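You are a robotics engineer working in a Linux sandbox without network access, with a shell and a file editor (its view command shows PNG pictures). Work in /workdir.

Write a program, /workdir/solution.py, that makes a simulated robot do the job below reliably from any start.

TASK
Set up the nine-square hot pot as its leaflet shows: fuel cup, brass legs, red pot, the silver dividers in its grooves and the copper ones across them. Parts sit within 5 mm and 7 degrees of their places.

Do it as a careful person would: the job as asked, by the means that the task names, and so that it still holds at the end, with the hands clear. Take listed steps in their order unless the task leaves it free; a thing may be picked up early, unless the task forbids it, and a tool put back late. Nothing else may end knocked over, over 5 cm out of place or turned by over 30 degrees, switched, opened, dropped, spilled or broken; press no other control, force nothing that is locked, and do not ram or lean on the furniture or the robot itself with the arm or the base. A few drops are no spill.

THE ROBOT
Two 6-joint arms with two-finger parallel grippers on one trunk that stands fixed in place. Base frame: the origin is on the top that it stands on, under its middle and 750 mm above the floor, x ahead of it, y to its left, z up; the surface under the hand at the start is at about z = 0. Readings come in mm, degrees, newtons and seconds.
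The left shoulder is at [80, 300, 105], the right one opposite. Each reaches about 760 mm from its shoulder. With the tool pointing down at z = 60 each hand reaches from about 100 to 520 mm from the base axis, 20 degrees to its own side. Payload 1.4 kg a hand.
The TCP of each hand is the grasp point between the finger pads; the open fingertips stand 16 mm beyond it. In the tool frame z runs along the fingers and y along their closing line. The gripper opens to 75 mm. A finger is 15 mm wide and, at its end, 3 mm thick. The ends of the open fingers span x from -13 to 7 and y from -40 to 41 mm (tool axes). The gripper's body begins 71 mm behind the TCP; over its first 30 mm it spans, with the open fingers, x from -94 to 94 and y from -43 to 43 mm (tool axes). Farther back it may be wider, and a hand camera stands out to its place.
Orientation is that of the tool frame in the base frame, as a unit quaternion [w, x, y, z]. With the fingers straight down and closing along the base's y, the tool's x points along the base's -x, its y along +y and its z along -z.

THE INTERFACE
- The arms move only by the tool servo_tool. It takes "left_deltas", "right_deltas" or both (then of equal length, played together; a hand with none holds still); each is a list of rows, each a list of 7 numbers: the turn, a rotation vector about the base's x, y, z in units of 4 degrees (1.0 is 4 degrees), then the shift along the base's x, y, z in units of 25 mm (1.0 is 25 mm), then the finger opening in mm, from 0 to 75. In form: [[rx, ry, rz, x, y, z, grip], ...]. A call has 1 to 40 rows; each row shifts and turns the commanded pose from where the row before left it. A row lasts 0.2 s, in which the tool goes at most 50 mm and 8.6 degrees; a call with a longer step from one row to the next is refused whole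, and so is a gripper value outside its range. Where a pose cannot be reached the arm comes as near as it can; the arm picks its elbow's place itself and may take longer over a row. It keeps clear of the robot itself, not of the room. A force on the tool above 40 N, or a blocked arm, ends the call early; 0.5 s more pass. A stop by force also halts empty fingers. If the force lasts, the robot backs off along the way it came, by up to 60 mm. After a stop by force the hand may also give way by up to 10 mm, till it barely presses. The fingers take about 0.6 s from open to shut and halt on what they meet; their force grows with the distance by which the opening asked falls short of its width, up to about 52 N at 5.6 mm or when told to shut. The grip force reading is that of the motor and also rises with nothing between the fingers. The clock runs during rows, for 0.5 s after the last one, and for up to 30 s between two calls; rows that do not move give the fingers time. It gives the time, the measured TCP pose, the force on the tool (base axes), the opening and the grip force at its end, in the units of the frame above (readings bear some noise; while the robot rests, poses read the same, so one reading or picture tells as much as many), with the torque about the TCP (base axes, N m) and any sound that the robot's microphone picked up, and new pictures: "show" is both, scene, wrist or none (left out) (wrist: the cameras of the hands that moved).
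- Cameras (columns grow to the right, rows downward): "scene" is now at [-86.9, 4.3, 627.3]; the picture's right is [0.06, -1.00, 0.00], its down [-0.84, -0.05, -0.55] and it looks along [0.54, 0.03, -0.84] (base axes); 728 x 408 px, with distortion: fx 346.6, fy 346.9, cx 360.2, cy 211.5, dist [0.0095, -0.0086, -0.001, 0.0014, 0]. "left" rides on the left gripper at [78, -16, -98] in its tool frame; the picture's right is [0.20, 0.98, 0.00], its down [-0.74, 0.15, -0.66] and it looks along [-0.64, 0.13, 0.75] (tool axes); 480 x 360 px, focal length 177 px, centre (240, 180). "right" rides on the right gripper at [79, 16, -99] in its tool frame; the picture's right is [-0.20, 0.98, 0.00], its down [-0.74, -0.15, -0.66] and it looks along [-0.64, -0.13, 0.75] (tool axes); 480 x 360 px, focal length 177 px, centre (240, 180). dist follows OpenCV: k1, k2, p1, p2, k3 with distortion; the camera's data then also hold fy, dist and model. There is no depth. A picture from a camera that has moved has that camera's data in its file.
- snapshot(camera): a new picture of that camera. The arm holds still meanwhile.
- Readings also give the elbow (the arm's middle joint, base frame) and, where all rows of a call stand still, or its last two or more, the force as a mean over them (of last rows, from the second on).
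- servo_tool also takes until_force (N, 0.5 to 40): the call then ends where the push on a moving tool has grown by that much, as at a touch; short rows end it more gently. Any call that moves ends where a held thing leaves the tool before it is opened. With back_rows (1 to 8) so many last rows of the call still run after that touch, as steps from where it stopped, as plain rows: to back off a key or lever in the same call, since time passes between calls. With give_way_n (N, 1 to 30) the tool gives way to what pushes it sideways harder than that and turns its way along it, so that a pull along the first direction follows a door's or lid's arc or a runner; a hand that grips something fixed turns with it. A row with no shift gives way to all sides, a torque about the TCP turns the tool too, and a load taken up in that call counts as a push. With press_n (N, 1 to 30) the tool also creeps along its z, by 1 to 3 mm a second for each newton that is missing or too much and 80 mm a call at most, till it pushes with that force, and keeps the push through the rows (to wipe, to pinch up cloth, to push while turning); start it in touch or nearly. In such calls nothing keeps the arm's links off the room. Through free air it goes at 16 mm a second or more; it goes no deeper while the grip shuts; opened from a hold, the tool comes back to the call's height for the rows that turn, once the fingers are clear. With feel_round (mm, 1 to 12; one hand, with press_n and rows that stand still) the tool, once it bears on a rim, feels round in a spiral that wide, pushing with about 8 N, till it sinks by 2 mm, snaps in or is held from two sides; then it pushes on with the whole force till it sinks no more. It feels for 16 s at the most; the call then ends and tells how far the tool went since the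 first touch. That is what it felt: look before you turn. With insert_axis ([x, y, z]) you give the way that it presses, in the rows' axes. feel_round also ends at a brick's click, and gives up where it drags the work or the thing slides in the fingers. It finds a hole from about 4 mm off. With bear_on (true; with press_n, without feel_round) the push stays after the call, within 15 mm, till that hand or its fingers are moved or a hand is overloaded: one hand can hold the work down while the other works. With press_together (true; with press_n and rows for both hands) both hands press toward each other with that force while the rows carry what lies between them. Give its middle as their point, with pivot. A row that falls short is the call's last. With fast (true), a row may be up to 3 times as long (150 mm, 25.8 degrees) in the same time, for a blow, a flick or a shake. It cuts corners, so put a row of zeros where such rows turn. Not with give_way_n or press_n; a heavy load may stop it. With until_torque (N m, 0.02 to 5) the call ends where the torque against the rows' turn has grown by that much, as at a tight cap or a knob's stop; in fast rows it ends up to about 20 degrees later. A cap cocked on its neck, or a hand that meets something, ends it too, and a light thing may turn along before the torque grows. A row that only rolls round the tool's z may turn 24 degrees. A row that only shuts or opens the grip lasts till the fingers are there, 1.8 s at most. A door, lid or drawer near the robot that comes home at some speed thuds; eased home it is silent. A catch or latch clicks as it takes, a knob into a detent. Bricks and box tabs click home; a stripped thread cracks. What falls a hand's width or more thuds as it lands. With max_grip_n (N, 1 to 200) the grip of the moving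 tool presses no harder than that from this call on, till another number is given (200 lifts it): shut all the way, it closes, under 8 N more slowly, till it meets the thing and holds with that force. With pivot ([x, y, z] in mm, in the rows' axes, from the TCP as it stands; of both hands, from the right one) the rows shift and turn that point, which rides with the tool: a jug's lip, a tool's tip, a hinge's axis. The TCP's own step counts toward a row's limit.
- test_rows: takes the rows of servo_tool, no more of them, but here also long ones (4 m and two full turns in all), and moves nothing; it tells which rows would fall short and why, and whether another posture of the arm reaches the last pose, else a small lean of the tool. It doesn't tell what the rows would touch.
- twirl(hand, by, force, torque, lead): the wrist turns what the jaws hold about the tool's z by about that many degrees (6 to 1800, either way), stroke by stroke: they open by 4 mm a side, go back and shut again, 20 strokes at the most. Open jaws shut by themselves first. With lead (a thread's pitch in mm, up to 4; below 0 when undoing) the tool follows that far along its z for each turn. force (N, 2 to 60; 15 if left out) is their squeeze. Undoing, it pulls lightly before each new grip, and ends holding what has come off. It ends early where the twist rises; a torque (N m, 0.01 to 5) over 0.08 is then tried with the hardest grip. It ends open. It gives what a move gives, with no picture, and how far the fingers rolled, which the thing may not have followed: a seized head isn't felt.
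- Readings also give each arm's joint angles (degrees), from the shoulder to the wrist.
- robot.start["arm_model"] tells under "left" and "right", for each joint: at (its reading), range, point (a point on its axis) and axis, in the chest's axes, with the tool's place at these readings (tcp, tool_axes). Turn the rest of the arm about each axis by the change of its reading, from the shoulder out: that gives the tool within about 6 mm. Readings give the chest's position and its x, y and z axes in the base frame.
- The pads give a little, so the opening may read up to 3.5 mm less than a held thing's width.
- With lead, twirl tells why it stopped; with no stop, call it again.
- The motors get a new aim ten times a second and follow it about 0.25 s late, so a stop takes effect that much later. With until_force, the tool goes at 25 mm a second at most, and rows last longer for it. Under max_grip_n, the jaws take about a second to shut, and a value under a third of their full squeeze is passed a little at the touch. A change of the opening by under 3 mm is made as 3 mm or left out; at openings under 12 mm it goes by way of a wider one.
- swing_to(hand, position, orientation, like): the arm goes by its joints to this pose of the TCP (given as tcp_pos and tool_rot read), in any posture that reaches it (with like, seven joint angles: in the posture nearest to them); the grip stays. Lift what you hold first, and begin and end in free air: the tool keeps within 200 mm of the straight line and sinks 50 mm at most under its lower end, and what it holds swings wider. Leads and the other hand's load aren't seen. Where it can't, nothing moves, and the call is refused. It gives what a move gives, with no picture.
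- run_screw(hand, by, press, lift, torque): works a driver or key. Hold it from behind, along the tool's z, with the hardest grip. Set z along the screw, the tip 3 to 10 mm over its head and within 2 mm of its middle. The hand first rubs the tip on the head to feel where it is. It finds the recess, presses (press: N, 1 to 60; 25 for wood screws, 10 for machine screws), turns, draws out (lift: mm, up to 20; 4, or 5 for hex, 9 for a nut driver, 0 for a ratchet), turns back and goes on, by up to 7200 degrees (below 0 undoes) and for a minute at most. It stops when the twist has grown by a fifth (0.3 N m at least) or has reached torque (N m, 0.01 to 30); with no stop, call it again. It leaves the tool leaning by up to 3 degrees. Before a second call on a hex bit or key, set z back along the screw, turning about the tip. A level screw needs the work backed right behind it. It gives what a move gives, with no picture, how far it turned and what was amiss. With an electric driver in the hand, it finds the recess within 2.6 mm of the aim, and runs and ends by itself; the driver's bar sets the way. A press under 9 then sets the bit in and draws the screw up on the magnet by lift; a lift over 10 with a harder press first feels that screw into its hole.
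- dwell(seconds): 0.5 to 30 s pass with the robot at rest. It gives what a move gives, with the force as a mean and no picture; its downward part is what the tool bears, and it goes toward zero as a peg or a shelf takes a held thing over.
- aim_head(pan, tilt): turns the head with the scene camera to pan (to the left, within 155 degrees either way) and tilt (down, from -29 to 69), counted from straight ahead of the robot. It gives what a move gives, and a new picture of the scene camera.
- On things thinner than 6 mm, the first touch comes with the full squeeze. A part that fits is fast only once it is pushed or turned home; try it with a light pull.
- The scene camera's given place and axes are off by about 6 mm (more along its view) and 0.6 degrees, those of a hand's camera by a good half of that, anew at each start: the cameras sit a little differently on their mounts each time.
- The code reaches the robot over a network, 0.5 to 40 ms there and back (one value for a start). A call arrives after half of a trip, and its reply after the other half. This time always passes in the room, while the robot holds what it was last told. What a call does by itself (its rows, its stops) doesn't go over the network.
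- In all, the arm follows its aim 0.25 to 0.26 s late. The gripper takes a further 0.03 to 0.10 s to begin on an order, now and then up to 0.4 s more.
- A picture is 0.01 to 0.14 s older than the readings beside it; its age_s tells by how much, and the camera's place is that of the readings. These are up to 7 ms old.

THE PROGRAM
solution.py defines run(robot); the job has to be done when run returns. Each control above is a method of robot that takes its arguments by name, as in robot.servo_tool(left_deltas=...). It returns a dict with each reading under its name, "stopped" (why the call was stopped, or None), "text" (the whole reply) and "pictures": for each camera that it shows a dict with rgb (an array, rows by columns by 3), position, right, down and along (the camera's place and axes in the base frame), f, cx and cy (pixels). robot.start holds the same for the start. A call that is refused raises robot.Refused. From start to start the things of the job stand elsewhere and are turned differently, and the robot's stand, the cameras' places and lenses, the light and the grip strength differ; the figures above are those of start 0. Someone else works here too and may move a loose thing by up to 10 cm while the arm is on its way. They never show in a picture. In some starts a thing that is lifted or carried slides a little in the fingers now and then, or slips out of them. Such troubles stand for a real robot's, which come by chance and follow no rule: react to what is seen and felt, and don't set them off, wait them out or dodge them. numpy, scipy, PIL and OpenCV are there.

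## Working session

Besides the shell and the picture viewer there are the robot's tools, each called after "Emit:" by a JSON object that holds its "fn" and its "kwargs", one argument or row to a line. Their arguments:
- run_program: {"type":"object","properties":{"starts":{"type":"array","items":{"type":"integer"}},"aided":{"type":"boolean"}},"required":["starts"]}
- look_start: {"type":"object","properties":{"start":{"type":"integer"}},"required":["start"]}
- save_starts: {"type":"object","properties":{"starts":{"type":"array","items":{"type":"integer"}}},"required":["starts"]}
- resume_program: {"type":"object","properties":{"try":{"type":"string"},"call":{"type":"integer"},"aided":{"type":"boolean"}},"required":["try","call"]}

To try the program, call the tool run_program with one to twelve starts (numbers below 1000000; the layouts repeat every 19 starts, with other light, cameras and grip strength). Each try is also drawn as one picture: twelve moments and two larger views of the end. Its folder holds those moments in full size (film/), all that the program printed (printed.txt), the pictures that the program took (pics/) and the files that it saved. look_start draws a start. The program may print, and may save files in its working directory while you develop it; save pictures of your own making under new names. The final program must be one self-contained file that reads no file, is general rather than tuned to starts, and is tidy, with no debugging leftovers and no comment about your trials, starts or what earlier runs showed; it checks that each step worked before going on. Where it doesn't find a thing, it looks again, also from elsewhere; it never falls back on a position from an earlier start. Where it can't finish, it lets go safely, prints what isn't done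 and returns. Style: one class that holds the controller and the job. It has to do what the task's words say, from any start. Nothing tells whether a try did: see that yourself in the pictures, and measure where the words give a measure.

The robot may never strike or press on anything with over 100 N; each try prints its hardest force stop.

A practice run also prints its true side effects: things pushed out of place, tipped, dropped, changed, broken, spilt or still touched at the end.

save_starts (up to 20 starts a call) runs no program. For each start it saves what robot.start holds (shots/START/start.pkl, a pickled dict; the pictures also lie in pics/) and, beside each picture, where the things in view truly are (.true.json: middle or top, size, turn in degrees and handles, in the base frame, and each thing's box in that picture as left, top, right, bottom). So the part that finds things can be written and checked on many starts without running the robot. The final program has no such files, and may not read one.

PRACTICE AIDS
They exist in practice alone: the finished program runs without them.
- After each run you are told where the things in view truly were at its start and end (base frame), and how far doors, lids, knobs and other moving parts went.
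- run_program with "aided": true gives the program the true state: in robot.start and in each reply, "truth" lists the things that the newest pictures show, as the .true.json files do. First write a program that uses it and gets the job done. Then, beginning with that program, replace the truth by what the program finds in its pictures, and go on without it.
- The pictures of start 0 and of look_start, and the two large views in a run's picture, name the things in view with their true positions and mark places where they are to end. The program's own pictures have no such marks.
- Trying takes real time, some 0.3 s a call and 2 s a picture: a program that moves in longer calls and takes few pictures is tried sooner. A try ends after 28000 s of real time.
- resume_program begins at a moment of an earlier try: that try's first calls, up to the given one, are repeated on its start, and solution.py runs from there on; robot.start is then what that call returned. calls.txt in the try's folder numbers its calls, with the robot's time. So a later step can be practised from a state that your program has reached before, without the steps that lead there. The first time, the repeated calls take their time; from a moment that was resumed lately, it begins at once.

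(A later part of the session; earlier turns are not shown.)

```bash
cd /workdir; ls; wc -l src/*.py; cat src/p1.py
```

```text
bak
dev
pics
runs
shots
solution.py
src
start0
  650 src/p1.py
  332 src/p2.py
  800 src/p3.py
 1782 total
"""Sets up the nine-square hot pot: fuel cup, brass legs, red pot, silver and copper dividers.

The arms' readings are too rough for the fits of this job, so every thing, camera and arm is a
frame in one Kalman filter, which is fed by fitting edge models of the things to the pictures.
Each part is planned, picked, measured in the hand, lined up over its seat, lowered by feel and
checked. Lengths are in mm and angles in degrees; a twist is a shift and a rotation vector (rad).
"""
import functools
import itertools
import math
from types import SimpleNamespace as Record

import cv2
import numpy as np
from scipy.ndimage import gaussian_filter1d
from scipy.spatial import ConvexHull
from scipy.spatial.distance import cdist
from scipy.spatial.transform import Rotation


# ---------------------------------------------------------------------------------- rigid motion

def pose(x=0.0, y=0.0, z=0.0, yaw=0.0, pitch=0.0, roll=0.0):
    a, b, c = math.radians(yaw), math.radians(pitch), math.radians(roll)
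    ca, sa, cb, sb, cc, sc = (f(v) for v in (a, b, c) for f in (math.cos, math.sin))
    return np.array([[ca * cb, ca * sb * sc - sa * cc, ca * sb * cc + sa * sc, x],
                     [sa * cb, sa * sb * sc + ca * cc, sa * sb * cc - ca * sc, y],
                     [-sb, cb * sc, cb * cc, z], [0, 0, 0, 1]])


def from_axes(position, axes):
    T = pose(*position)
    u, _, v = np.linalg.svd(np.transpose(axes))
    T[:3, :3] = u @ v
    return T


def from_twist(twist):
    T = np.eye(4)
    T[:3, :3] = cv2.Rodrigues(np.array(twist[3:], float))[0]
    T[:3, 3] = twist[:3]
    return T


def invert(T):
    result = np.eye(4)
    result[:3, :3] = T[:3, :3].T
    result[:3, 3] = -T[:3, 3] @ T[:3, :3]
    return result


def difference(A, B):
    """The shift and the turn, in the parent's axes, that take pose A to pose B."""
    turn = cv2.Rodrigues(B[:3, :3] @ A[:3, :3].T)[0].ravel()
    return np.concatenate([B[:3, 3] - A[:3, 3], turn])


def displaced(T, twist):
    """The pose shifted, and turned about its own origin, in the parent's axes."""
    result = from_twist(twist)
    result[:3, :3] = result[:3, :3] @ T[:3, :3]
    result[:3, 3] += T[:3, 3]
    return result


def size(twist):
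    """The length of a twist in mm and its angle in degrees."""
    return np.linalg.norm(twist[:3]), math.degrees(np.linalg.norm(twist[3:]))


def adjoint(T):
    result = np.zeros((6, 6))
    result[:3, :3] = result[3:, 3:] = T[:3, :3]
    result[:3, 3:] = np.cross(T[:3, 3], T[:3, :3].T).T
    return result


def apply(T, points):
    return points @ T[:3, :3].T + T[:3, 3]


def apply_each(poses, points):
    return points @ poses[:, :3, :3].transpose(0, 2, 1) + poses[:, None, :3, 3]


def jostled(poses, centre, shifts, turns):
    """Many poses, each shifted, and turned about a point that rides with it."""
    result = poses.copy()
    result[:, :3, :3] = Rotation.from_rotvec(turns).as_matrix() @ poses[:, :3, :3]
    result[:, :3, 3] += shifts + (poses - result)[:, :3, :3] @ centre
    return result


def raised(T, height):
    return pose(z=height) @ T


def backed(T, distance):
    """A tool's pose, drawn back along its fingers."""
    return T @ pose(z=-distance)


def spread(x, y, z, roll, pitch, yaw):
    """Standard deviations of a frame's twist, from mm and degrees."""
    return np.array([x, y, z, *np.radians([roll, pitch, yaw])])


# ------------------------------------------------------------------------------------- the robot

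SIDE = {'left': 1, 'right': -1}
OTHER = {'left': 'right', 'right': 'left'}
LOW = np.array([-148, -88, 26, -88, 2, -118.0])
HIGH = np.array([173, 118, 175, 88, 178, 118.0])
PARKED = np.array([-40, 0, 92, 78, 90, 0.0])
UPPER_ARM, FOREARM, FOREARM_BEND = 264.0, math.hypot(245, 60), math.degrees(math.atan2(60, 245))
DOWN = pose(pitch=180)
WRIST_TO_TOOL = DOWN @ pose(44, 0, 166.3)
FINGER_BALLS, GRIPPER_BALLS = 28, 42
MAST = np.array([[0, 0, 15, 60]] + [[-0.15 * z, 0, z, 32] for z in range(60, 600, 35)])


def links(hand, q):
    """Shoulder, elbow and wrist points, and the tool's pose, at the joint angles q."""
    s = SIDE[hand]
    shoulder = pose(60, 300 * s, 105, yaw=-s * q[0]) @ pose(20, pitch=q[1])
    elbow = shoulder @ pose(z=UPPER_ARM, pitch=q[2] - 90)
    wrist = elbow @ pose(245, 0, 60, pitch=q[3] - 90)
    tool = wrist @ pose(z=-74, roll=s * (q[4] - 90)) @ pose(yaw=s * q[5]) @ WRIST_TO_TOOL
    return shoulder[:3, 3], elbow[:3, 3], wrist[:3, 3], tool


def forward(hand, q):
    return links(hand, q)[3]


def joints(hand, T):
    """The joint angles for a tool pose; out of reach, the arm is stretched towards it."""
    s = SIDE[hand]
    W = pose(-60, -300 * s, -105) @ T @ invert(WRIST_TO_TOOL)
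    azimuth = math.degrees(math.atan2(W[1, 3], W[0, 3]))
    W = pose(yaw=-azimuth) @ W
    pitch = math.atan2(W[0, 2], W[2, 2])
    lean = -math.asin(max(-1.0, min(1.0, W[1, 2])))
    roll = math.atan2(W[1, 0], W[1, 1])
    u, v = W[0, 3] - 20 + 74 * math.sin(pitch), W[2, 3] + 74 * math.cos(pitch)
    cosine = (u * u + v * v - UPPER_ARM ** 2 - FOREARM ** 2) / (2 * UPPER_ARM * FOREARM)
    bend = math.acos(max(-1.0, min(1.0, cosine)))
    sag = math.atan2(FOREARM * math.sin(bend), UPPER_ARM + FOREARM * math.cos(bend))
    q1, q2 = math.degrees(math.atan2(u, v) - sag), math.degrees(bend) + FOREARM_BEND
    return np.array([-s * azimuth, q1, q2, math.degrees(pitch) + 180 - q1 - q2,
                     90 + s * math.degrees(lean), s * math.degrees(roll)])


def room(q):
    """Degrees left to the nearest joint limit."""
    return min((q - LOW).min(), (HIGH - q).min())


def camera_mount(hand):
    s = SIDE[hand]
    return from_axes([79, -16.4 * s, -99.55],
                     [[.2028 * s, .9792, 0], [-.7382, .1528 * s, -.657], [-.6433, .1333 * s, .7538]])


def hand_balls(hand, opening):
    """Balls (x, y, z, radius) in the tool frame that cover fingers, body and camera."""
    finger = [(4, 12, 3), (-4, 12, 3), (3, 3, 4), (-11, 2, 4), (2, -9, 5), (-21, -9, 5),
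              (-1, -22, 8), (-32, -21, 6), (-3, -38, 11), (-44, -35, 7), (-6, -56, 14),
              (-34, -54, 14), (-60, -51, 9), (-78, -65, 13)]
    balls = [(x, s * (opening / 2 + r), z, r) for x, z, r in finger for s in (1, -1)]
    balls += [(x, y, -92, 25) for x in (-76, -44, -12) for y in (-26, 0, 26)]
    balls += [(-84, y, -84, 18) for y in (-36, 36)]
    balls += [(x, -14 * SIDE[hand], z, r) for x, z, r in ((22, -108, 18), (52, -112, 18), (87, -108, 27))]
    balls += [(-44, 0, -128, 40), (-44, 0, -166, 42)]
    return np.array(balls, float)


# ---------------------------------------------------------------------------------------- shapes

def circle(radius, z, sides):
    angle = np.linspace(0, 2 * np.pi, sides + 1)
    radius *= 1 + (np.pi / sides) ** 2 / 3
    return np.c_[radius * np.cos(angle), radius * np.sin(angle), np.full(sides + 1, z)]


def rectangle(x0, x1, y0, y1, z):
    return np.array([[x0, y0, z], [x1, y0, z], [x1, y1, z], [x0, y1, z], [x0, y0, z]], float)


def lattice(xs, ys):
    return np.array([(x, y, 0) for x in xs for y in ys], float)


def sectors(loops):
    """The convex pieces of a ring whose cross-section runs through the given loops."""
    return [np.concatenate([loop[i:i + 2] for loop in loops]) for i in range(len(loops[0]) - 1)]


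def pieces(lines, length=9.0):
    """Polylines cut into short straight pieces, as an array of end-point pairs."""
    result = []
    for line in lines:
        for a, b in zip(np.array(line, float), np.array(line[1:], float)):
            stops = np.linspace(a, b, max(1, round(np.linalg.norm(b - a) / length)) + 1)
            result += zip(stops, stops[1:])
    return np.array(result).reshape(-1, 2, 3)


def thinned(items, count):
    return items[::math.ceil(len(items) / count)]


def wrapping(points, count=90):
    """Spots strewn evenly over the convex hull of some points, and its normals there."""
    hull = ConvexHull(points)
    a, b, c = points[hull.simplices.T]
    areas = np.cumsum(np.linalg.norm(np.cross(b - a, c - a), axis=1))
    face = np.searchsorted(areas, (np.arange(count) + 0.5) / count * areas[-1])
    u, v = (np.arange(count)[:, None] * step % 1 for step in (0.7549, 0.5698))
    u, v = np.where(u + v > 1, [1 - u, 1 - v], [u, v])
    return a[face] + u * (b - a)[face] + v * (c - a)[face], hull.equations[face, :3]


def shape(lines, solids, **skin):
    """A model: edge pieces and coloured points to be seen, and convex solids that hide and obstruct."""
    hulls = [ConvexHull(points).equations for points in solids]
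    hulls = [hull[np.unique(hull.round(2), axis=0, return_index=True)[1]] for hull in hulls]
    faces = max(map(len, hulls))
    corners = np.concatenate(solids)
    centre = (corners.min(0) + corners.max(0)) / 2
    return Record(edges=pieces(lines), skin=skin, solids=solids, centre=centre,
                  planes=np.array([np.resize(hull, (faces, 4)) for hull in hulls]),
                  radius=np.linalg.norm(corners - centre, axis=1).max())


def flat_shape(outline, polygons, thickness, colour):
    def faces(points):
        return [np.array([(x, s * thickness / 2, z) for x, z in points]) for s in (1, -1)]

    front, back = faces(outline + outline[:1])
    inside = [spot for spot in itertools.product(range(-84, 85, 12), range(4, 92, 11))
              if cv2.pointPolygonTest(np.array(outline, 'f4'), spot, True) > 2.5]
    return shape([front, back, *zip(front[1:], back[1:])], [np.concatenate(faces(p)) for p in polygons],
                 **({colour: np.concatenate(faces(inside))} if colour else {}))


def plate_shape():
    disc = [circle(103, z, 64) for z in (12, 0)]
    ring = [(34.4, 12), (34.4, 21), (31.4, 21), (28.9, 18), (28.9, 12)]
    lines = disc + [circle(r, z, 24) for r, z in ring]
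    solids = [np.r_[circle(103, 0, 16), circle(103, 12, 16)] * [.99, .99, 1]]
    solids += sectors([circle(r, z, 12) for r, z in ring])
    socket = [(51, 96.2, 9, 12), (51, 96.2, 9, 27), (54.2, 93.2, 5.8, 27), (56.1, 91.1, 3.8, 24),
              (56.1, 91.1, 3.8, 12)]
    for yaw in (45, 135, 225, 315):
        loops = [apply(pose(yaw=yaw), rectangle(a, b, -w, w, z)) for a, b, w, z in socket]
        lines += loops[:4] + list(zip(loops[0][1:], loops[1][1:]))
        solids += sectors(loops)
    return shape(lines, solids, dark=np.r_[circle(45, 12, 12), circle(98, 12, 20)])


def cup_shape():
    wall = [(28, 0), (28, 38), (25.8, 38), (25.8, 34.8)]
    solids = sectors([circle(r, z, 12) for r, z in wall[:3] + [(25.8, 0)]])
    solids.append(np.r_[circle(25.8, 0, 12), circle(25.8, 34.8, 12)])
    return shape([circle(r, z, 24) for r, z in wall], solids, blue=np.r_[circle(9, 35, 6), circle(20, 35, 12)])


def pot_shape():
    wall = [(100.6, 5), (100.6, 64), (96.4, 64), (94.5, 6)]
    lines = [circle(r, z, 64) for r, z in wall]
    solids = sectors([circle(r, z, 32) for r, z in wall[:3] + [(96.4, 5)]])
    solids.append(np.r_[circle(96, 0, 16), circle(96, 6, 16)])
    for end in (1, -1):
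        handle = np.array([[97, 26.3, 58], [131.2, 20.5, 58], [131.2, -20.5, 58], [97, -26.3, 58]])
        handle = np.r_[handle, handle - [0, 0, 9]] * [end, 1, 1]
        lines += [handle[:4], handle[4:]]
        solids.append(handle)
        for side, (out, lip, inner) in itertools.product((1, -1), ((26.6, 28.7, 30.9), (39, 36.9, 34.7))):
            front = np.array([[79.5, out, 6], [79.5, out, 48], [79.5, lip, 48], [79.5, inner, 44.8],
                              [79.5, inner, 6]])
            back = np.c_[np.sqrt(96.4 ** 2 - front[:, 1] ** 2), front[:, 1:]]
            front, back = front * [end, side, 1], back * [end, side, 1]
            lines += [front[:2], front[3:], back[:2]] + [[front[i], back[i]] for i in (0, 1, 3)]
            solids.append(np.r_[front, back])
    return shape(lines, solids, red=np.r_[circle(101, 20, 24), circle(101, 42, 24)],
                 dark=lattice((-125, -110, 110, 125), (-15, 0, 15)) + [0, 0, 58])


def leg_shape():
    o = [(-17, 0), (17, 0), (17, 19), (39, 64), (39, 92), (35, 92), (28.3, 82), (28.3, 76), (-31.5, 76),
         (-17, 18)]
    polygons = [o[:3] + o[9:], o[2:4] + [(39, 76)] + o[8:], [(39, 75), *o[4:7], (28.3, 75)]]
    return flat_shape(o, polygons, 7, 'brass')


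def divider_shape(slots_up):
    o = [(-88, 0), (88, 0), (88, 47.5), (85.5, 52)]
    for x in (GRID, -GRID):
        o += [(x + 5, 52), (x + 2.1, 46.5), (x + 2.1, 26), (x - 2.1, 26), (x - 2.1, 46.5), (x - 5, 52)]
    o += [(-85.5, 52), (-88, 47.5)]
    polygons = [o[:2] + [(88, 26), (-88, 26)]]
    polygons += [teeth + [(teeth[0][0], 25), (teeth[-1][0], 25)] for teeth in (o[2:6], o[8:12], o[14:])]
    outline, *polygons = [[(x, z if slots_up else 52 - z) for x, z in p] for p in [o] + polygons]
    return flat_shape(outline, polygons, 3, None if slots_up else 'red')


def rack_shape():
    lines = [rectangle(-95, 95, -114.5, 114.5, z) for z in (0, 8)]
    solids = [np.concatenate(lines)]
    slots = [(-94, 2.1), (-59, 2.1), (-24, 2.1), (11, 2.1), (51.5, 4), (94.5, 4)]
    sides = [-112] + [y + s * w for y, w in slots for s in (-1, 1)] + [112]
    for a, b in zip(sides[::2], sides[1::2]):
        top = rectangle(-93, 93, a + 1.9 * (a > -112), b - 1.9 * (b < 112), 22)
        waist = rectangle(-93, 93, a, b, 19)
        lines += [top] + [edge for edge in (waist[:2], waist[2:4]) if abs(edge[0, 1]) < 112]
        solids.append(np.r_[top, waist, rectangle(-93, 93, a, b, 8)])
    tops = lattice(range(-88, 89, 22), (-107, -85, -68, -50, -33, -15, 2, 20, 40, 62, 84, 107))
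    return shape(lines, solids, blue=tops + [0, 0, 22])


def gripper_shape(hand, opening):
    """The fingers' edges as the hand's own camera sees them, and what hides its view."""
    tip_in, tip_out, knee = (7.16, -.6, 12.09), (7.05, 2.85, 13.23), (7.52, 7.31, -13.48)
    bulge, root, heel = (6.79, 23.81, -50.96), (7.22, 3.63, -57.01), (-4.96, -.47, 11.57)
    ends = {-SIDE[hand]: [(7.14, 25.84, -62.86), (8.47, 4.43, -63.52)], SIDE[hand]: [(6.39, 23.87, -71.49)]}
    wedge = [tip_in, tip_out, knee, bulge, heel, (-5, 3, 12), (7, 0, -72), (7, 27, -72), (-88, 0, -72),
             (-88, 27, -72)]
    lines, solids = [], [np.r_[rectangle(-88, 9, -50, 50, -105), rectangle(-88, 9, -50, 50, -63)]]
    for s, end in ends.items():
        inner = [root, tip_in] + [heel, (-49.7, 2.17, -37.4)] * (opening > 30)
        outer, inner, solid = [(np.array(points) + [0, opening / 2, 0]) * [1, s, 1]
                               for points in ([tip_out, knee, bulge] + end, inner, wedge)]
        lines += [outer, inner]
        solids.append(solid)
    return shape(lines, solids)


# ---------------------------------------------------------------------------------- the hot pot

def from_above(x, y, z, yaw, tilt):
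    """A tool pose on a part, fingers down; with a tilt above zero the camera dips."""
    return pose(x, y, z, yaw=yaw, pitch=-tilt) @ pose(-4) @ DOWN


def grasp(T, width, opening, slide, cost=0.0, tilt=None, press=0):
< truncated lines 360-374 >
... yaw, tilt, True) for spot in seating for yaw in (0, 180) for tilt in range(-40, 61, 5)]
            + [at(*spot, yaw, tilt, False) for spot in others for yaw in (0, 180) for tilt in range(0, 360, 15)])


def edge_grasps(thickness, width, yaw, spots):
    """Grasps across the width of a flat part that lies on its side."""
    depths = [(20 - thickness / 2, 5, 4), (12 - thickness / 2, 0, 3)]
    return [grasp(pose(x, 0, z, roll=side) @ from_above(0, 0, height, yaw + flip, tilt), width, width + 18,
                  (3, .6, 2, 2, 4, 1.5), cost + extra + (tilt / 15) ** 2, press=press)
            for x, z, cost in spots for side in (90, -90) for flip in (0, 180)
            for height, press, extra in depths for tilt in (-25, -12, 0, 12, 25)]


def part(model, grasps, heavy=False, **facts):
    """A kind of part, with those of the grasps in which it stays clear of the gripper's body."""
    body = hand_balls('left', 0)[FINGER_BALLS:]
    points = model.edges[:, 0]
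    return Record(shape=model, wrapping=wrapping(points), heavy=heavy, **facts, grasps=[
        g for g in grasps if (cdist(points, apply(g.pose, body[:, :3])) - body[:, 3]).min() > 4])


GRID = 32.9
DIVIDER_GRASPS = (
    face_grasps(3, 16, [(x, 36, abs(x) / 25) for x in (0, 10, -10, 24, -24, 40, -40, 54, -54, 78, -78)],
                [(x, z, 3) for x, z in ((74, 26), (-74, 26), (40, 16), (-40, 16))])
    + edge_grasps(3, 52, 0, [(0, 26, 0), (56, 26, 2), (-56, 26, 2)]))
DIVIDER = dict(base='pot', squeeze=200, sunk=14, hover=65, turns=(0, 180), play=spread(1, .4, .3, .7, .3, .3))
KINDS = {
    'cup': part(
        cup_shape(),
        [grasp(from_above(0, 0, z, yaw, tilt), 56, 75, (2, .5, 3, 1, 3, .5), cost, tilt if z == 30 else None)
         for z, cost, tilts in ((30, 0, range(5, 60, 10)), (19, 2, range(60, 331, 30)), (10, 2, (150, 180, 210)))
         for yaw in range(0, 360, 20) for tilt in tilts],
        base='plate', seats=[pose(z=12)], turns=range(0, 360, 10), squeeze=25, sunk=0, hover=18, entry=9,
        play=spread(.6, .6, .2, .2, .2, .1)),
    'leg': part(
        leg_shape(),
        face_grasps(7, 26, [(0, 58, 0), (0, 46, 1)], [(x, z, 2) for x, z in ((0, 12), (26, 64), (-16, 64))])
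        + edge_grasps(7, 34, 90, [(0, 9, 0)]),
        base='plate', seats=[pose(yaw=yaw) @ pose(73.5, 0, 12) for yaw in (45, 135, 225, 315)], turns=(0,),
        squeeze=200, sunk=14, hover=24, entry=15, play=spread(.4, .3, .2, 1.2, .7, .5)),
    'pot': part(
        pot_shape(),
        [grasp(pose(yaw=around) @ from_above(0, 98.5, 45, yaw, tilt), 4.2, 28, (4, .7, 3, 1.5, 3, 3), 0, tilt)
         for around in range(0, 360, 10) if abs((around + 90) % 180 - 90) <= 50
         for yaw in (0, 180) for tilt in range(0, 41, 10)],
        base='plate', seats=[pose(z=88)], turns=(0, 90, 180, 270), squeeze=200, sunk=0, hover=26, entry=16,
        heavy=True, play=spread(.7, .7, .3, .2, .2, 1)),
    'silver': part(divider_shape(True), DIVIDER_GRASPS, seats=[pose(0, y, 6) for y in (GRID, -GRID)],
                   entry=42, **DIVIDER),
    'copper': part(divider_shape(False), DIVIDER_GRASPS, seats=[pose(x, 0, 6, yaw=90) for x in (GRID, -GRID)],
                   entry=58, **DIVIDER),
}
SHAPES = {'plate': plate_shape(), 'rack': rack_shape(), **{k: spec.shape for k, spec in KINDS.items()}}
RACKED = {'silver 1': (0, -94), 'silver 2': (0, -59), 'copper 1': (0, -24), 'copper 2': (0, 11),
          'leg 1': (-50, 51.5), 'leg 2': (42, 51.5), 'leg 3': (-50, 94.5), 'leg 4': (42, 94.5)}

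# For the things on the table: a circle of edge (radius, height), a disc of colour (colour, radius,
# height), and the turn after which the thing looks the same again.
LOOKS = {'plate': Record(rim=(103, 12), disc=('dark', 95, 12), period=90),
         'pot': Record(rim=(98.5, 64), disc=None, period=180),
         'cup': Record(rim=(26, 37), disc=('blue', 22, 35), period=1),
         'rack': Record(rim=None, disc=('blue', 105, 25), period=360)}

# The mean and the spread of the tints of the metals, and of what they may lie on.
TINTS = {'leg': ((.27, .72, -.4), (.08, .22, .5)), 'copper': ((.45, .33, -.6), (.13, .18, .5)),
         'silver': ((0, .04, -.3), (.07, .1, .4)), 'rack': ((-.19, -.22, -.2), (.08, .07, .5)),
         'plate': ((.01, .03, -.9), (.05, .06, .3)), 'table': ((.15, .28, .15), (.05, .06, .35)),
         'enamel': ((.05, .17, 0), (.04, .05, .4)), 'paint': ((.75, .33, -.1), (.2, .08, .3))}


def kind_of(name):
    return name.split()[0]


def gaps_between(hand, grasps, others):
    """The gaps between a hand in each of some grasps and the other hand in each of some others."""
    def balls(side, g):
        local = hand_balls(side, g.opening)
        return np.c_[apply(g.pose, local[:, :3]), local[:, 3]]

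    theirs = np.concatenate([balls(OTHER[hand], g) for g in others])
    gaps = [(cdist(own[:, :3], theirs[:, :3]) - own[:, 3:]).min(0) - theirs[:, 3]
            for own in (balls(hand, g) for g in grasps)]
    return np.reshape(gaps, (len(grasps), len(others), -1)).min(2)


def tightness(gap, least, ample):
    """The cost of having less than ample room."""
    return np.where(gap > least, 5 * np.square(np.maximum(ample - gap, 0) / (ample - least)), np.inf)


def cheapest(options, extra):
    """The option with the least cost, once its extra cost is added; None if all are endless."""
    best = None
    for option in sorted(options, key=lambda option: option.cost):
        if option.cost >= (best.cost if best else np.inf):
            break
        option.cost += extra(option)
        if option.cost < (best.cost if best else np.inf):
            best = option
    return best


# -------------------------------------------------------------------------------------- pictures

def project(view, points):
    """Pixels of points that are given in the camera's frame."""
    depth = np.maximum(points[..., 2], 1)
    x, y = points[..., 0] / depth, points[..., 1] / depth
    k1, k2, p1, p2 = view.distortion
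    r = np.minimum(x * x + y * y, 3)
    k = 1 + k1 * r + k2 * r * r
    bent = np.stack([x * k + 2 * p1 * x * y + p2 * (r + 2 * x * x),
                     y * k + 2 * p2 * x * y + p1 * (r + 2 * y * y)], -1)
    return bent * view.focal + view.centre


def hidden(points, eye, model, margin):
    """Which points the model's solids, grown by the margin, hide from the eye (all in its frame)."""
    rays = eye - points
    along = np.clip(((model.centre - points) * rays).sum(1) / (rays * rays).sum(1), 0, 1)
    result = np.linalg.norm(points + along[:, None] * rays - model.centre, axis=1) < model.radius + 3
    normals, offsets = model.planes[..., :3], model.planes[..., 3] - margin
    a = np.tensordot(points[result], normals, (1, 2)) + offsets
    b = normals @ eye + offsets
    cut = a / np.where(np.abs(a - b) < 1e-9, 1e-9, a - b)
    enter = np.where(a > 0, np.where(b > 0, 2, cut), 0).max(2)
    leave = np.where((b > 0) & (a <= 0), cut, 1).min(2)
    result[result] = (enter < leave).any(1)
    return result


def scan(view, T, edges, reach):
    """Samples the picture across edge pieces of a thing at pose T in the camera's frame.

    Gives the offsets sampled (px), each piece's contrast at them, its weight, and how far it
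    moves across itself for a twist of the thing.
    """
    ends = project(view, apply(T, edges))
    along = ends[:, 1] - ends[:, 0]
    length = np.linalg.norm(along, axis=1) + 1e-9
    normal = along[:, ::-1] * [-1, 1] / length[:, None]
    offsets = np.arange(-reach - 1, reach + 1.01, 0.5)
    grid = (ends.mean(1)[:, None, None] + along[:, None, None] * np.linspace(-.4, .4, 7)[:, None, None]
            + normal[:, None, None] * offsets[:, None])
    samples = cv2.remap(view.image, grid.astype('f4').reshape(len(edges), -1, 2), None, cv2.INTER_CUBIC,
                        borderMode=cv2.BORDER_REPLICATE).reshape(len(edges), 7, -1, 3).mean(1)
    contrast = np.linalg.norm(samples[:, 2:] - samples[:, :-2], axis=2)
    middle = edges.mean(1)
    seen = apply(T, middle)
    moved = project(view, seen[:, None] + 0.01 * T[:3, :3].T) - project(view, seen)[:, None]
    slope = (moved * normal[:, None]).sum(2) / 0.01
    return offsets[1:-1], contrast, np.minimum(length / 8, 1), np.c_[slope, np.cross(middle, slope)]


def nearest_edges(offsets, contrast, floor, width):
    """For each piece, the offset of the likeliest peak of contrast and how far to trust it."""
    a, b, c = contrast[:, :-2], contrast[:, 1:-1], contrast[:, 2:]
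    peak = (b > a) & (b >= c) & (b > floor)
    place = np.where(peak, offsets[1:-1] + 0.25 * (a - c) / np.minimum(a - 2 * b + c, -1e-6), 0)
    trust = peak * b / (b + 2 * floor) * np.exp(-0.5 * (place / width) ** 2)
    best = np.arange(len(trust)), trust.argmax(1)
    return place[best], trust[best]


def edge_maps(view, thin=False):
    """For eight directions, how clearly an edge of that direction runs near (or through) each pixel."""
    image = cv2.GaussianBlur(view.image, (0, 0), 0.8)
    gx, gy = (cv2.Sobel(image, cv2.CV_32F, *order) / 8 for order in ((1, 0), (0, 1)))
    strength = np.sqrt((gx * gx + gy * gy).sum(2))
    across = np.arctan2(2 * (gx * gy).sum(2), (gx * gx - gy * gy).sum(2)) / 2
    maps = np.array([strength / (strength + view.floor) * np.sin(across - k * np.pi / 8) ** 8
                     for k in range(8)], 'f4')
    if thin:
        y, x = np.indices(strength.shape, 'f4')
        for s in (1, -1):
            maps *= strength >= cv2.remap(strength, x + s * np.cos(across), y + s * np.sin(across), cv2.INTER_LINEAR)
        return maps * (strength > 0.3 * view.floor)
    maps = blurred(maps, 1.2)
    return maps - maps.mean(0)


def blurred(maps, width):
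    return np.array([cv2.GaussianBlur(single, (0, 0), width) for single in maps])


def tints(rgb):
    """For each pixel, the logarithms of red over green, of green over blue, and of its brightness."""
    r, g, b = cv2.GaussianBlur(rgb.astype('f4') + 6, (0, 0), 0.8).transpose(2, 0, 1)
    return np.log([r / g, g / b, np.maximum(r, b) / np.median(r)])


def colour_maps(rgb):
    """How much each pixel looks blue, brass, red (or copper) and dark."""
    redder, greener, brighter = tints(rgb)
    maps = {'blue': (-redder - greener - 0.05) / 0.3, 'red': (redder - 0.35) / 0.2,
            'brass': (greener - np.abs(redder - 0.2) - 0.4) / 0.25, 'dark': (0.85 - np.exp(brighter)) / 0.3}
    return {colour: np.clip(values, 0, 1) for colour, values in maps.items()}


def metal_map(rgb, kind):
    """How much each pixel's colour speaks for or against the metal of a part, from -1 to 1."""
    values = np.moveaxis(tints(rgb), 0, -1)
    chance = {name: np.exp(-0.5 * np.square((values - mean) / sigma).sum(2)) / np.prod(sigma) + 0.3
              for name, (mean, sigma) in TINTS.items()}
    return np.clip(0.4 * np.log(chance.pop(kind) / np.max(list(chance.values()), 0)), -1, 1)


def sample(image, pixels, *index):
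    """The image's values at the pixels, and zero outside of it."""
    x, y = np.rint(pixels[..., 0]).astype(int), np.rint(pixels[..., 1]).astype(int)
    inside = (x >= 0) & (y >= 0) & (x < image.shape[-1]) & (y < image.shape[-2])
    return image[(*index, y * inside, x * inside)] * inside


def directions(ends):
    """Which of the eight directions each edge piece has, given the pixels of its ends."""
    along = ends[..., 1, :] - ends[..., 0, :]
    return np.rint(np.arctan2(along[..., 1], along[..., 0]) * 8 / np.pi).astype(int) % 8


def edge_strength(maps, ends):
    return sample(maps, ends.mean(-2), directions(ends))


def edge_score(view, maps, camera, edges, places):
    """How well edge pieces match the picture when shifted to each of the places."""
    return edge_strength(maps, project(view, apply(invert(camera), edges + places[:, None, None]))).mean(1)


def colour_score(view, camera, skin, places):
    """How well coloured points match the picture when shifted to each of the places."""
    back = invert(camera)
    scores = [sample(view.colours[colour], project(view, apply(back, points + places[:, None]))).mean(1)
              for colour, points in skin.items() if len(points)]
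    return np.mean(scores, 0) if scores else np.zeros(len(places))


def cells(points):
    """The pixels of points on a map of the table that has 2 mm to a pixel."""
    return (points[..., :2] + [100, 700]) / 2


def skyline(heights, eye):
    """For each cell of a map of heights, the height above which a point there is seen from the eye."""
    (x, y), result = cells(eye), np.zeros_like(heights)
    for t in np.arange(0.01, 0.6, 0.004):
        nearer = cv2.warpAffine(heights, np.array([[1 - t, 0, t * x], [0, 1 - t, t * y]]), heights.shape[::-1],
                                flags=cv2.WARP_INVERSE_MAP | cv2.INTER_NEAREST)
        result = np.maximum(result, (nearer - t * eye[2]) / (1 - t))
    return result


@functools.cache
def aspects(kind):
    """Some edge pieces of a part, directions all around it, and which piece shows from which direction."""
    model, count = SHAPES[kind], np.arange(300)
    edges, height = thinned(model.edges, 170), (count + 0.5) / 150 - 1
    around = np.c_[np.cos(2.4 * count), np.sin(2.4 * count)] * np.sqrt(1 - height ** 2)[:, None]
    sides = np.c_[around, height]
    return edges, sides, ~np.array([hidden(edges.mean(1), model.centre + 300 * side, model, -0.3) for side in sides])


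def resemblance(clues, kind, poses, blur):
    """How well a part, at each of many poses, fills the telling pixels of pictures and fits their edges."""
    (edges, sides, shows), (spots, normals) = aspects(kind), KINDS[kind].wrapping
    some = slice(None, None, 3 if blur > 2 else 1)
    spots, normals = apply_each(poses, spots), normals @ poses[:, :3, :3].transpose(0, 2, 1)
    ends = apply_each(poses, edges[some].reshape(-1, 3)).reshape(len(poses), -1, 2, 3)
    score = 0
    for clue in clues:
        spot_shows, edge_shows = (points[..., 2] > sample(clue.skyline, cells(points)) - 2
                                  for points in (spots, ends.mean(2)))
        rays = clue.camera[:3, 3] - spots
        edge_shows &= shows[:, some][((rays.mean(1)[:, None] @ poses[:, :3, :3])[:, 0] @ sides.T).argmax(1)]
        facing = np.maximum((rays * normals).sum(2), 0) / np.linalg.norm(rays, axis=2)
        filled = sample(clue.telling, project(clue.view, apply(invert(clue.camera), spots))) * facing
        seen = apply(invert(clue.camera), ends)
        pixels = project(clue.view, seen)
        length = np.linalg.norm(pixels[:, :, 0] - pixels[:, :, 1], axis=2) * seen[:, :, 0, 2] / clue.view.focal[0]
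        outlined = edge_strength(clue.edges[blur], pixels) * np.clip(length / 9, 0, 1.5)
        distinct = np.minimum(0.25 + 5 * facing.mean(1), 1)
        score += P['fill'] * (filled * spot_shows).mean(1) + P['edge'] * (outlined * edge_shows).mean(1) * distinct
    return score / math.sqrt(len(clues))


P = dict(fill=2, edge=4, tau=.15, local=1, neg=.1, pos=.4, known=.3, still=.3, far=.004, topple=.02, sunk=.02)
```

```bash
cd /workdir; sed -n 356,378p src/p1.py; cat src/p2.py
```

```text
    """Grasps on the faces of a flat part, at spots (x, z, cost) that can seat it and at others."""
    def at(x, z, cost, yaw, tilt, seats):
        return grasp(from_above(x, 0, z, yaw, tilt), thickness, opening, (3, .15, 3, .3, 3, .3), cost,
                     tilt if seats and tilt >= -15 else None)

    return ([at(*spot, yaw, tilt, True) for spot in seating for yaw in (0, 180) for tilt in range(-40, 61, 5)]
            + [at(*spot, yaw, tilt, False) for spot in others for yaw in (0, 180) for tilt in range(0, 360, 15)])


def edge_grasps(thickness, width, yaw, spots):
    """Grasps across the width of a flat part that lies on its side."""
    depths = [(20 - thickness / 2, 5, 4), (12 - thickness / 2, 0, 3)]
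    return [grasp(pose(x, 0, z, roll=side) @ from_above(0, 0, height, yaw + flip, tilt), width, width + 18,
                  (3, .6, 2, 2, 4, 1.5), cost + extra + (tilt / 15) ** 2, press=press)
            for x, z, cost in spots for side in (90, -90) for flip in (0, 180)
            for height, press, extra in depths for tilt in (-25, -12, 0, 12, 25)]


def part(model, grasps, heavy=False, **facts):
    """A kind of part, with those of the grasps in which it stays clear of the gripper's body."""
    body = hand_balls('left', 0)[FINGER_BALLS:]
    points = model.edges[:, 0]
    return Record(shape=model, wrapping=wrapping(points), heavy=heavy, **facts, grasps=[
# --------------------------------------------------------------------------------------- the job

STANDING = spread(40, 40, .15, .05, .05, 6)
ARM_PLAY = spread(.6, .6, .5, .12, .12, .15)
IMAGE_JITTER = spread(.1, .1, .1, .03, .03, .03)
NUDGED = spread(8, 8, 0, 0, 0, 4)
UNSETTLED = spread(3, 3, 3, 3, 3, 3)
JOLTED = spread(2, .3, 0, 2.5, 0, .3)
GOOD_FIT = 0.6
CLUTTER = 65
HEAD_TILT = 58
STAND_OFF = 62
HAND_OVER_COST = 12
LOAD_SAG = spread(3, 3, 3, 1.5, 1.5, .5)
LITTLE_SEEN = 12
MOST_TROUBLES = 14
NOWHERE = pose(z=-1000)


class HotPot:
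    """The controller (estimation, planning, motion) and the job. Trouble raises RuntimeError."""

    def __init__(self, robot):
        self.robot = robot
        self.reading = robot.start
        self.goal = {hand: self.read_pose(hand) for hand in SIDE}
        self.command = dict(self.goal)
        self.opening = {hand: min(75.0, self.reading[f'{hand}_gripper_width']) for hand in SIDE}
        self.held = dict.fromkeys(SIDE)
        self.grasp = dict.fromkeys(SIDE)
        self.seated = {}
        self.lost = {}
        self.loose = set()
        self.plan, self.failures = None, []
        self.backdrop = None
        self.bounds = None
        self.turn_costs = {}
        self.random = np.random.default_rng(0)
        self.frames = {}
        self.state, self.covariance = np.zeros(0), np.zeros((0, 0))
        for hand in SIDE:
            self.attach(f'{hand} base', None, pose(60, 300 * SIDE[hand]), spread(4, 4, 3, .4, .4, .1))
            self.attach(f'{hand} joints', f'{hand} base', None, np.radians([1.2, 1.2, 1.2, 2.2, 1.5, 2.5]))
            self.attach(f'{hand} sag', f'{hand} joints', pose(), np.zeros(6))
            self.attach(hand, f'{hand} sag', pose(), ARM_PLAY)
            self.attach(f'{hand} camera', hand, camera_mount(hand), spread(3, 2.2, 3, .25, .25, .25))
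        self.attach('scene camera', None, pose(), np.zeros(6))

    # ---- frames and their uncertainty

    def attach(self, name, parent, rest, sigma):
        """Sets a frame anew, at the given pose in its parent and with the given uncertainty."""
        if name in self.frames:
            slot = self.frames[name].slot
        else:
            slot = slice(len(self.state), len(self.state) + 6)
            self.state, self.covariance = np.pad(self.state, (0, 6)), np.pad(self.covariance, (0, 6))
        self.frames[name] = Record(parent=parent, rest=rest, slot=slot)
        self.state[slot] = self.covariance[slot] = self.covariance[:, slot] = 0
        self.loosen(name, sigma)

    def loosen(self, name, sigma, axes=np.eye(4)):
        """Adds to a frame's uncertainty, given in the axes of a pose in that frame."""
        slot, root = self.frames[name].slot, adjoint(axes) * sigma
        self.covariance[slot, slot] += root @ root.T

    def local(self, name):
        """A frame's pose in its parent."""
        frame = self.frames[name]
        if frame.rest is not None:
            return frame.rest @ from_twist(self.state[frame.slot])
        hand = kind_of(name)
        q = self.read_joints(hand) + np.degrees(self.state[frame.slot])
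        return invert(self.frames[frame.parent].rest) @ forward(hand, q)

    def where(self, name):
        return pose() if name is None else self.where(self.frames[name].parent) @ self.local(name)

    def sensitivity(self, name):
        """The frame's twist in the base frame for each change of the state."""
        if name is None:
            return np.zeros((6, len(self.state)))
        frame = self.frames[name]
        result = self.sensitivity(frame.parent)
        result[:, frame.slot] = adjoint(self.where(name))
        if frame.rest is None:
            hand = kind_of(name)
            q = self.read_joints(hand) + np.degrees(self.state[frame.slot])
            back = invert(forward(hand, q))
            nudged = [difference(pose(), back @ forward(hand, q + step)) for step in np.eye(6) * 0.05]
            result[:, frame.slot] = result[:, frame.slot] @ np.transpose(nudged) / math.radians(0.05)
        return result

    def things(self):
        return [name for name in self.frames if kind_of(name) in SHAPES]

    def read_pose(self, hand):
        w, *axis = self.reading[f'{hand}_tool_rot']
        sine = np.linalg.norm(axis) + 1e-12
        return from_twist([*self.reading[f'{hand}_tcp_pos'], *np.multiply(axis, 2 * math.atan2(sine, w) / sine)])

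    def read_joints(self, hand):
        return joints(hand, self.read_pose(hand))

    def read_push(self, hand):
        """The upward force on the tool."""
        return self.reading.get(f'{hand}_mean force', self.reading[f'{hand}_ft_force'])[2]

    def read_width(self, hand):
        return self.reading[f'{hand}_gripper_width']

    def arm_errors(self, hand):
        """What is known of an arm's errors: at its base, in its joints and at its tool."""
        base = self.local(f'{hand} base') @ invert(self.frames[f'{hand} base'].rest)
        offsets = np.degrees(self.state[self.frames[f'{hand} joints'].slot])
        return base, offsets, self.local(f'{hand} sag') @ self.local(hand)

    def motors(self, hand, T):
        """The joint readings at which the tool is truly at T."""
        base, offsets, tip = self.arm_errors(hand)
        return joints(hand, invert(base) @ T @ invert(tip)) - offsets

    def tool_at(self, hand, q):
        base, offsets, tip = self.arm_errors(hand)
        return base @ forward(hand, q + offsets) @ tip

    # ---- seeing

    def make_view(self, camera, picture):
        image = np.sqrt(picture['rgb'].astype('f4') + 6)
        smooth = cv2.blur(image, (1, 3))
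        grain = np.median(np.linalg.norm(smooth[:, 1:] - smooth[:, :-1], axis=2))
        return Record(camera=camera, rgb=picture['rgb'], image=image, floor=max(0.15, 1.5 * grain),
                      colours=colour_maps(picture['rgb']),
                      focal=np.array([picture['f'], picture.get('fy', picture['f'])]),
                      centre=np.array([picture['cx'], picture['cy']]) - 0.5,
                      distortion=picture.get('dist', np.zeros(4))[:4])

    def snapshot(self, camera):
        return self.make_view(camera, self.robot.snapshot(camera=camera)['pictures'][camera])

    def aim_head(self, pan, tilt):
        self.reading, self.backdrop = self.robot.aim_head(pan=pan, tilt=tilt), None
        picture = self.reading['pictures']['scene']
        axes = [picture[key] for key in ('right', 'down', 'along')]
        self.attach('scene camera', None, from_axes(picture['position'], axes), spread(4, 4, 7, .5, .5, .5))
        return self.make_view('scene', picture)

    def features(self, name):
        """A thing's edge pieces and coloured points; the rack's include those of the parts in it."""
        model = SHAPES[kind_of(name)]
        edges, skin = model.edges, dict(model.skin)
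        for part in self.things():
            if name == 'rack' == self.frames[part].parent:
                model, T = SHAPES[kind_of(part)], self.local(part)
                edges = np.r_[edges, apply(T, model.edges)]
                for colour, points in model.skin.items():
                    skin[colour] = np.r_[skin.get(colour, points[:0]), apply(T, points)]
        return edges, skin

    def unhidden(self, view, points, hiders):
        """Which points the camera sees past the hiders and the arms, and at which pixels."""
        camera = self.where(f'{view.camera} camera')
        eye, seen = camera[:3, 3], apply(invert(camera), points)
        pixels = project(view, seen)
        clear = (seen[:, 2] > 20) & (pixels > 3).all(1) & (pixels < np.array(view.rgb.shape[1::-1]) - 4).all(1)
        hiders = [(SHAPES[kind_of(name)], self.where(name), -0.3) for name in hiders]
        for hand in SIDE:
            if hand == view.camera:
                hiders.append((gripper_shape(hand, self.read_width(hand)), self.where(hand), 0.5))
                continue
            balls = self.balls_now(hand)
            rays = points - eye
            along = np.clip(rays @ (balls[:, :3] - eye).T / (rays * rays).sum(1)[:, None], 0, 1)
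            miss = np.linalg.norm(eye + along[..., None] * rays[:, None] - balls[:, :3], axis=2)
            clear &= (miss > balls[:, 3]).all(1)
        for model, place, margin in hiders:
            back = invert(place)
            clear[clear] = ~hidden(apply(back, points[clear]), apply(back, eye), model, margin)
        return clear, pixels

    def visible(self, view, name, hiders):
        """Those of a thing's features that the camera should see."""
        T, (edges, skin) = self.where(name), self.features(name)
        points = np.tensordot([[.8, .2], [.2, .8]], edges, (1, 1)).reshape(-1, 3)
        clear, pixels = self.unhidden(view, apply(T, points), hiders)
        first, second = pixels.reshape(2, -1, 2)
        edges = edges[clear.reshape(2, -1).all(0) & (np.linalg.norm(first - second, axis=1) > 1)]
        return edges, {colour: points[self.unhidden(view, apply(T, points), hiders)[0]]
                       for colour, points in skin.items()}

    def fit(self, view, name, reach=14, edges=None):
        """Updates the filter by fitting a thing's edges to a picture; tells how well they match."""
        camera = f'{view.camera} camera'
        self.attach('lens', camera, pose(), IMAGE_JITTER)
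        start, chosen = self.state.copy(), edges
        for stage, width in enumerate((reach, min(reach, 4), 1.5, 1.8, 1.2, 0.9, 0.7, 0.7)):
            place = self.where(name)
            if edges is None and stage in (0, 2, 4):
                chosen = self.visible(view, name, self.things())[0]
            if len(chosen) < 6:
                self.state = start
                return Record(share=0.0, amount=0.0, surprise=0.0)
            T = invert(self.where('lens')) @ place
            J = adjoint(invert(place)) @ (self.sensitivity(name) - self.sensitivity('lens'))
            prior = J @ self.covariance @ J.T
            inverse, mean = np.linalg.inv(prior), J @ (start - self.state)
            if stage < 3:
                twist = self.feel_about(view, T, chosen, mean, prior, width)
            else:
                offsets, contrast, weight, slope = scan(view, T, chosen, 4)
                miss, trust = nearest_edges(offsets, contrast, view.floor, width)
                gain = trust * weight
                gain /= 0.25 * max(1.0, gain.sum() / 25)
                information = slope.T @ (slope * gain[:, None])
                twist = np.linalg.solve(information + inverse, slope.T @ (gain * miss) + inverse @ mean)
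            update = self.covariance @ J.T @ inverse
            self.state = start + update @ (twist - mean)
        self.covariance = self.covariance - update @ (prior - np.linalg.inv(information + inverse)) @ update.T
        self.covariance = (self.covariance + self.covariance.T) / 2
        matched = (trust > 0) & (np.abs(miss) < 0.8)
        return Record(share=np.average(matched, weights=weight), amount=weight.sum(),
                      surprise=math.sqrt((twist - mean) @ inverse @ (twist - mean)))

    def feel_about(self, view, T, edges, mean, prior, width):
        """Searches the likely twists, to some px either way, for the one that matches best."""
        offsets, contrast, weight, slope = scan(view, T, edges, round(2.5 * width) + 2)
        root = np.linalg.cholesky(prior)
        slope = slope @ root
        moves = slope.T @ slope / len(slope)
        if np.trace(moves) < (width / 3) ** 2:
            return np.zeros(6)
        response = contrast / (contrast + 3 * view.floor) * weight[:, None]
        blur = max(1.2, width / 3)
        response = gaussian_filter1d(response, blur) - 0.6 * gaussian_filter1d(response, 4 * blur)
        centre, cloud = np.zeros(6), np.linalg.inv(np.eye(6) / 2 + moves / width ** 2)
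        mean = np.linalg.solve(root, mean)
        for _ in range(7):
            tries = self.random.multivariate_normal(centre, cloud, 1200)
            column = np.clip(np.rint((tries @ slope.T - offsets[0]) * 2).astype(int), 0, len(offsets) - 1)
            score = response[np.arange(len(slope)), column].sum(1) * min(1, 60 / weight.sum())
            best = tries[np.argsort(0.08 * np.square(tries - mean).sum(1) - score)[:50]]
            centre, cloud = best.mean(0), 1.5 * np.cov(best.T)
        return root @ centre

    def in_sight(self, view, name):
        """Whether enough of a thing should show in a picture to measure it."""
        T = invert(self.where(f'{view.camera} camera')) @ self.where(name)
        ends = project(view, apply(T, self.visible(view, name, self.things())[0]))
        return np.minimum(np.linalg.norm(ends[:, 0] - ends[:, 1], axis=1) / 8, 1).sum() > LITTLE_SEEN

    def memory(self):
        return self.state.copy(), self.covariance.copy(), dict(self.frames)

    def recall(self, memory):
        self.state, self.covariance, self.frames = memory[0].copy(), memory[1].copy(), dict(memory[2])

    def see(self, view, name, *doubt, reach=14, least=GOOD_FIT):
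        """Measures a thing in a picture, and keeps the result only if it is a good match."""
        before = self.memory()
        if doubt:
            self.loosen(*doubt)
        result = self.fit(view, name, reach)
        if result.share >= least and result.surprise < 5:
            return True
        self.recall(before)
        return False

    def search(self, view, name):
        """Looks for a thing that stands anywhere on the table."""
        looks, camera, maps = LOOKS[name], self.where(f'{view.camera} camera'), edge_maps(view)
        places = lattice(range(110, 580, 4), range(-520, 521, 4))
        score = np.zeros(len(places))
        if looks.rim:
            rim = pieces([circle(*looks.rim, 32)], 30)
            score += 3 * np.concatenate([edge_score(view, maps, camera, rim, chunk)
                                         for chunk in np.array_split(places, 8)])
        if looks.disc:
            colour, radius, height = looks.disc
            for scale, factor in ((0.4, 0.4), (0.8, 0.6), (1.6, -0.6)):
                score += factor * colour_score(view, camera, {colour: circle(scale * radius, height, 12)}, places)
        before, guesses = self.memory(), []
        for _ in range(3 if looks.rim else 1):
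            centre = places[score.argmax()]
            score[np.linalg.norm(places - centre, axis=1) < 40] = -9
            guess = pose(*centre), range(0, looks.period, 3)
            if not looks.rim:
                rough = self.best_pose(view, maps, name, pose(*centre), range(0, 360, 6), range(-90, 91, 9), 0)
                guess = rough[1], range(-9, 10, 2)
            guesses.append(self.best_pose(view, maps, name, *guess, range(-8, 9, 2), 3))
        self.attach(name, None, max(guesses, key=lambda guess: guess[0])[1], STANDING)
        if self.see(view, name, reach=2):
            return True
        self.recall(before)
        return False

    def best_pose(self, view, maps, name, T, yaws, steps, edge_weight):
        """Of the poses turned and shifted from T, the one that matches a picture best, with its score."""
        camera = self.where(f'{view.camera} camera')
        places = T[:3, 3] + lattice(steps, steps)
        family = [other for other in self.things() if self.frames[other].parent == name] + [name]
        best = -9, T
        for count, yaw in enumerate(yaws):
            turned = pose(yaw=yaw) @ pose(*-T[:3, 3]) @ T
            if count % 4 == 0:
                self.attach(name, None, pose(*T[:3, 3]) @ turned, STANDING)
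                edges, skin = self.visible(view, name, family)
            score = colour_score(view, camera, {c: apply(turned, points) for c, points in skin.items()}, places)
            if edge_weight and len(edges):
                score += edge_weight * edge_score(view, maps, camera, apply(turned, edges), places)
            if score.max() > best[0]:
                best = score.max(), pose(*places[score.argmax()]) @ turned
        return best

    def stock_rack(self):
        self.attach('rack', None, NOWHERE, STANDING)
        for name, (x, y) in RACKED.items():
            self.attach(name, 'rack', pose(x, y, 8), spread(1.5, .3, .1, 1, .1, .2))

    # ---- planning

    def arm_balls(self, hand, q, carried):
        """Balls (x, y, z, radius) over an arm at the joint readings q, the carried ones first."""
        base, offsets, tip = self.arm_errors(hand)
        shoulder, elbow, wrist, tool = links(hand, q + offsets)
        arm = np.r_[np.linspace(shoulder, elbow, 6), np.linspace(elbow, wrist, 6)[1:]]
        centres = apply(base, np.r_[apply(tool @ tip, carried[:, :3]), arm])
        return np.c_[centres, np.r_[carried[:, 3], [45] * 5, 58, [42] * 5]]

    def balls_now(self, hand):
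        return self.arm_balls(hand, self.read_joints(hand), hand_balls(hand, self.read_width(hand)))
```

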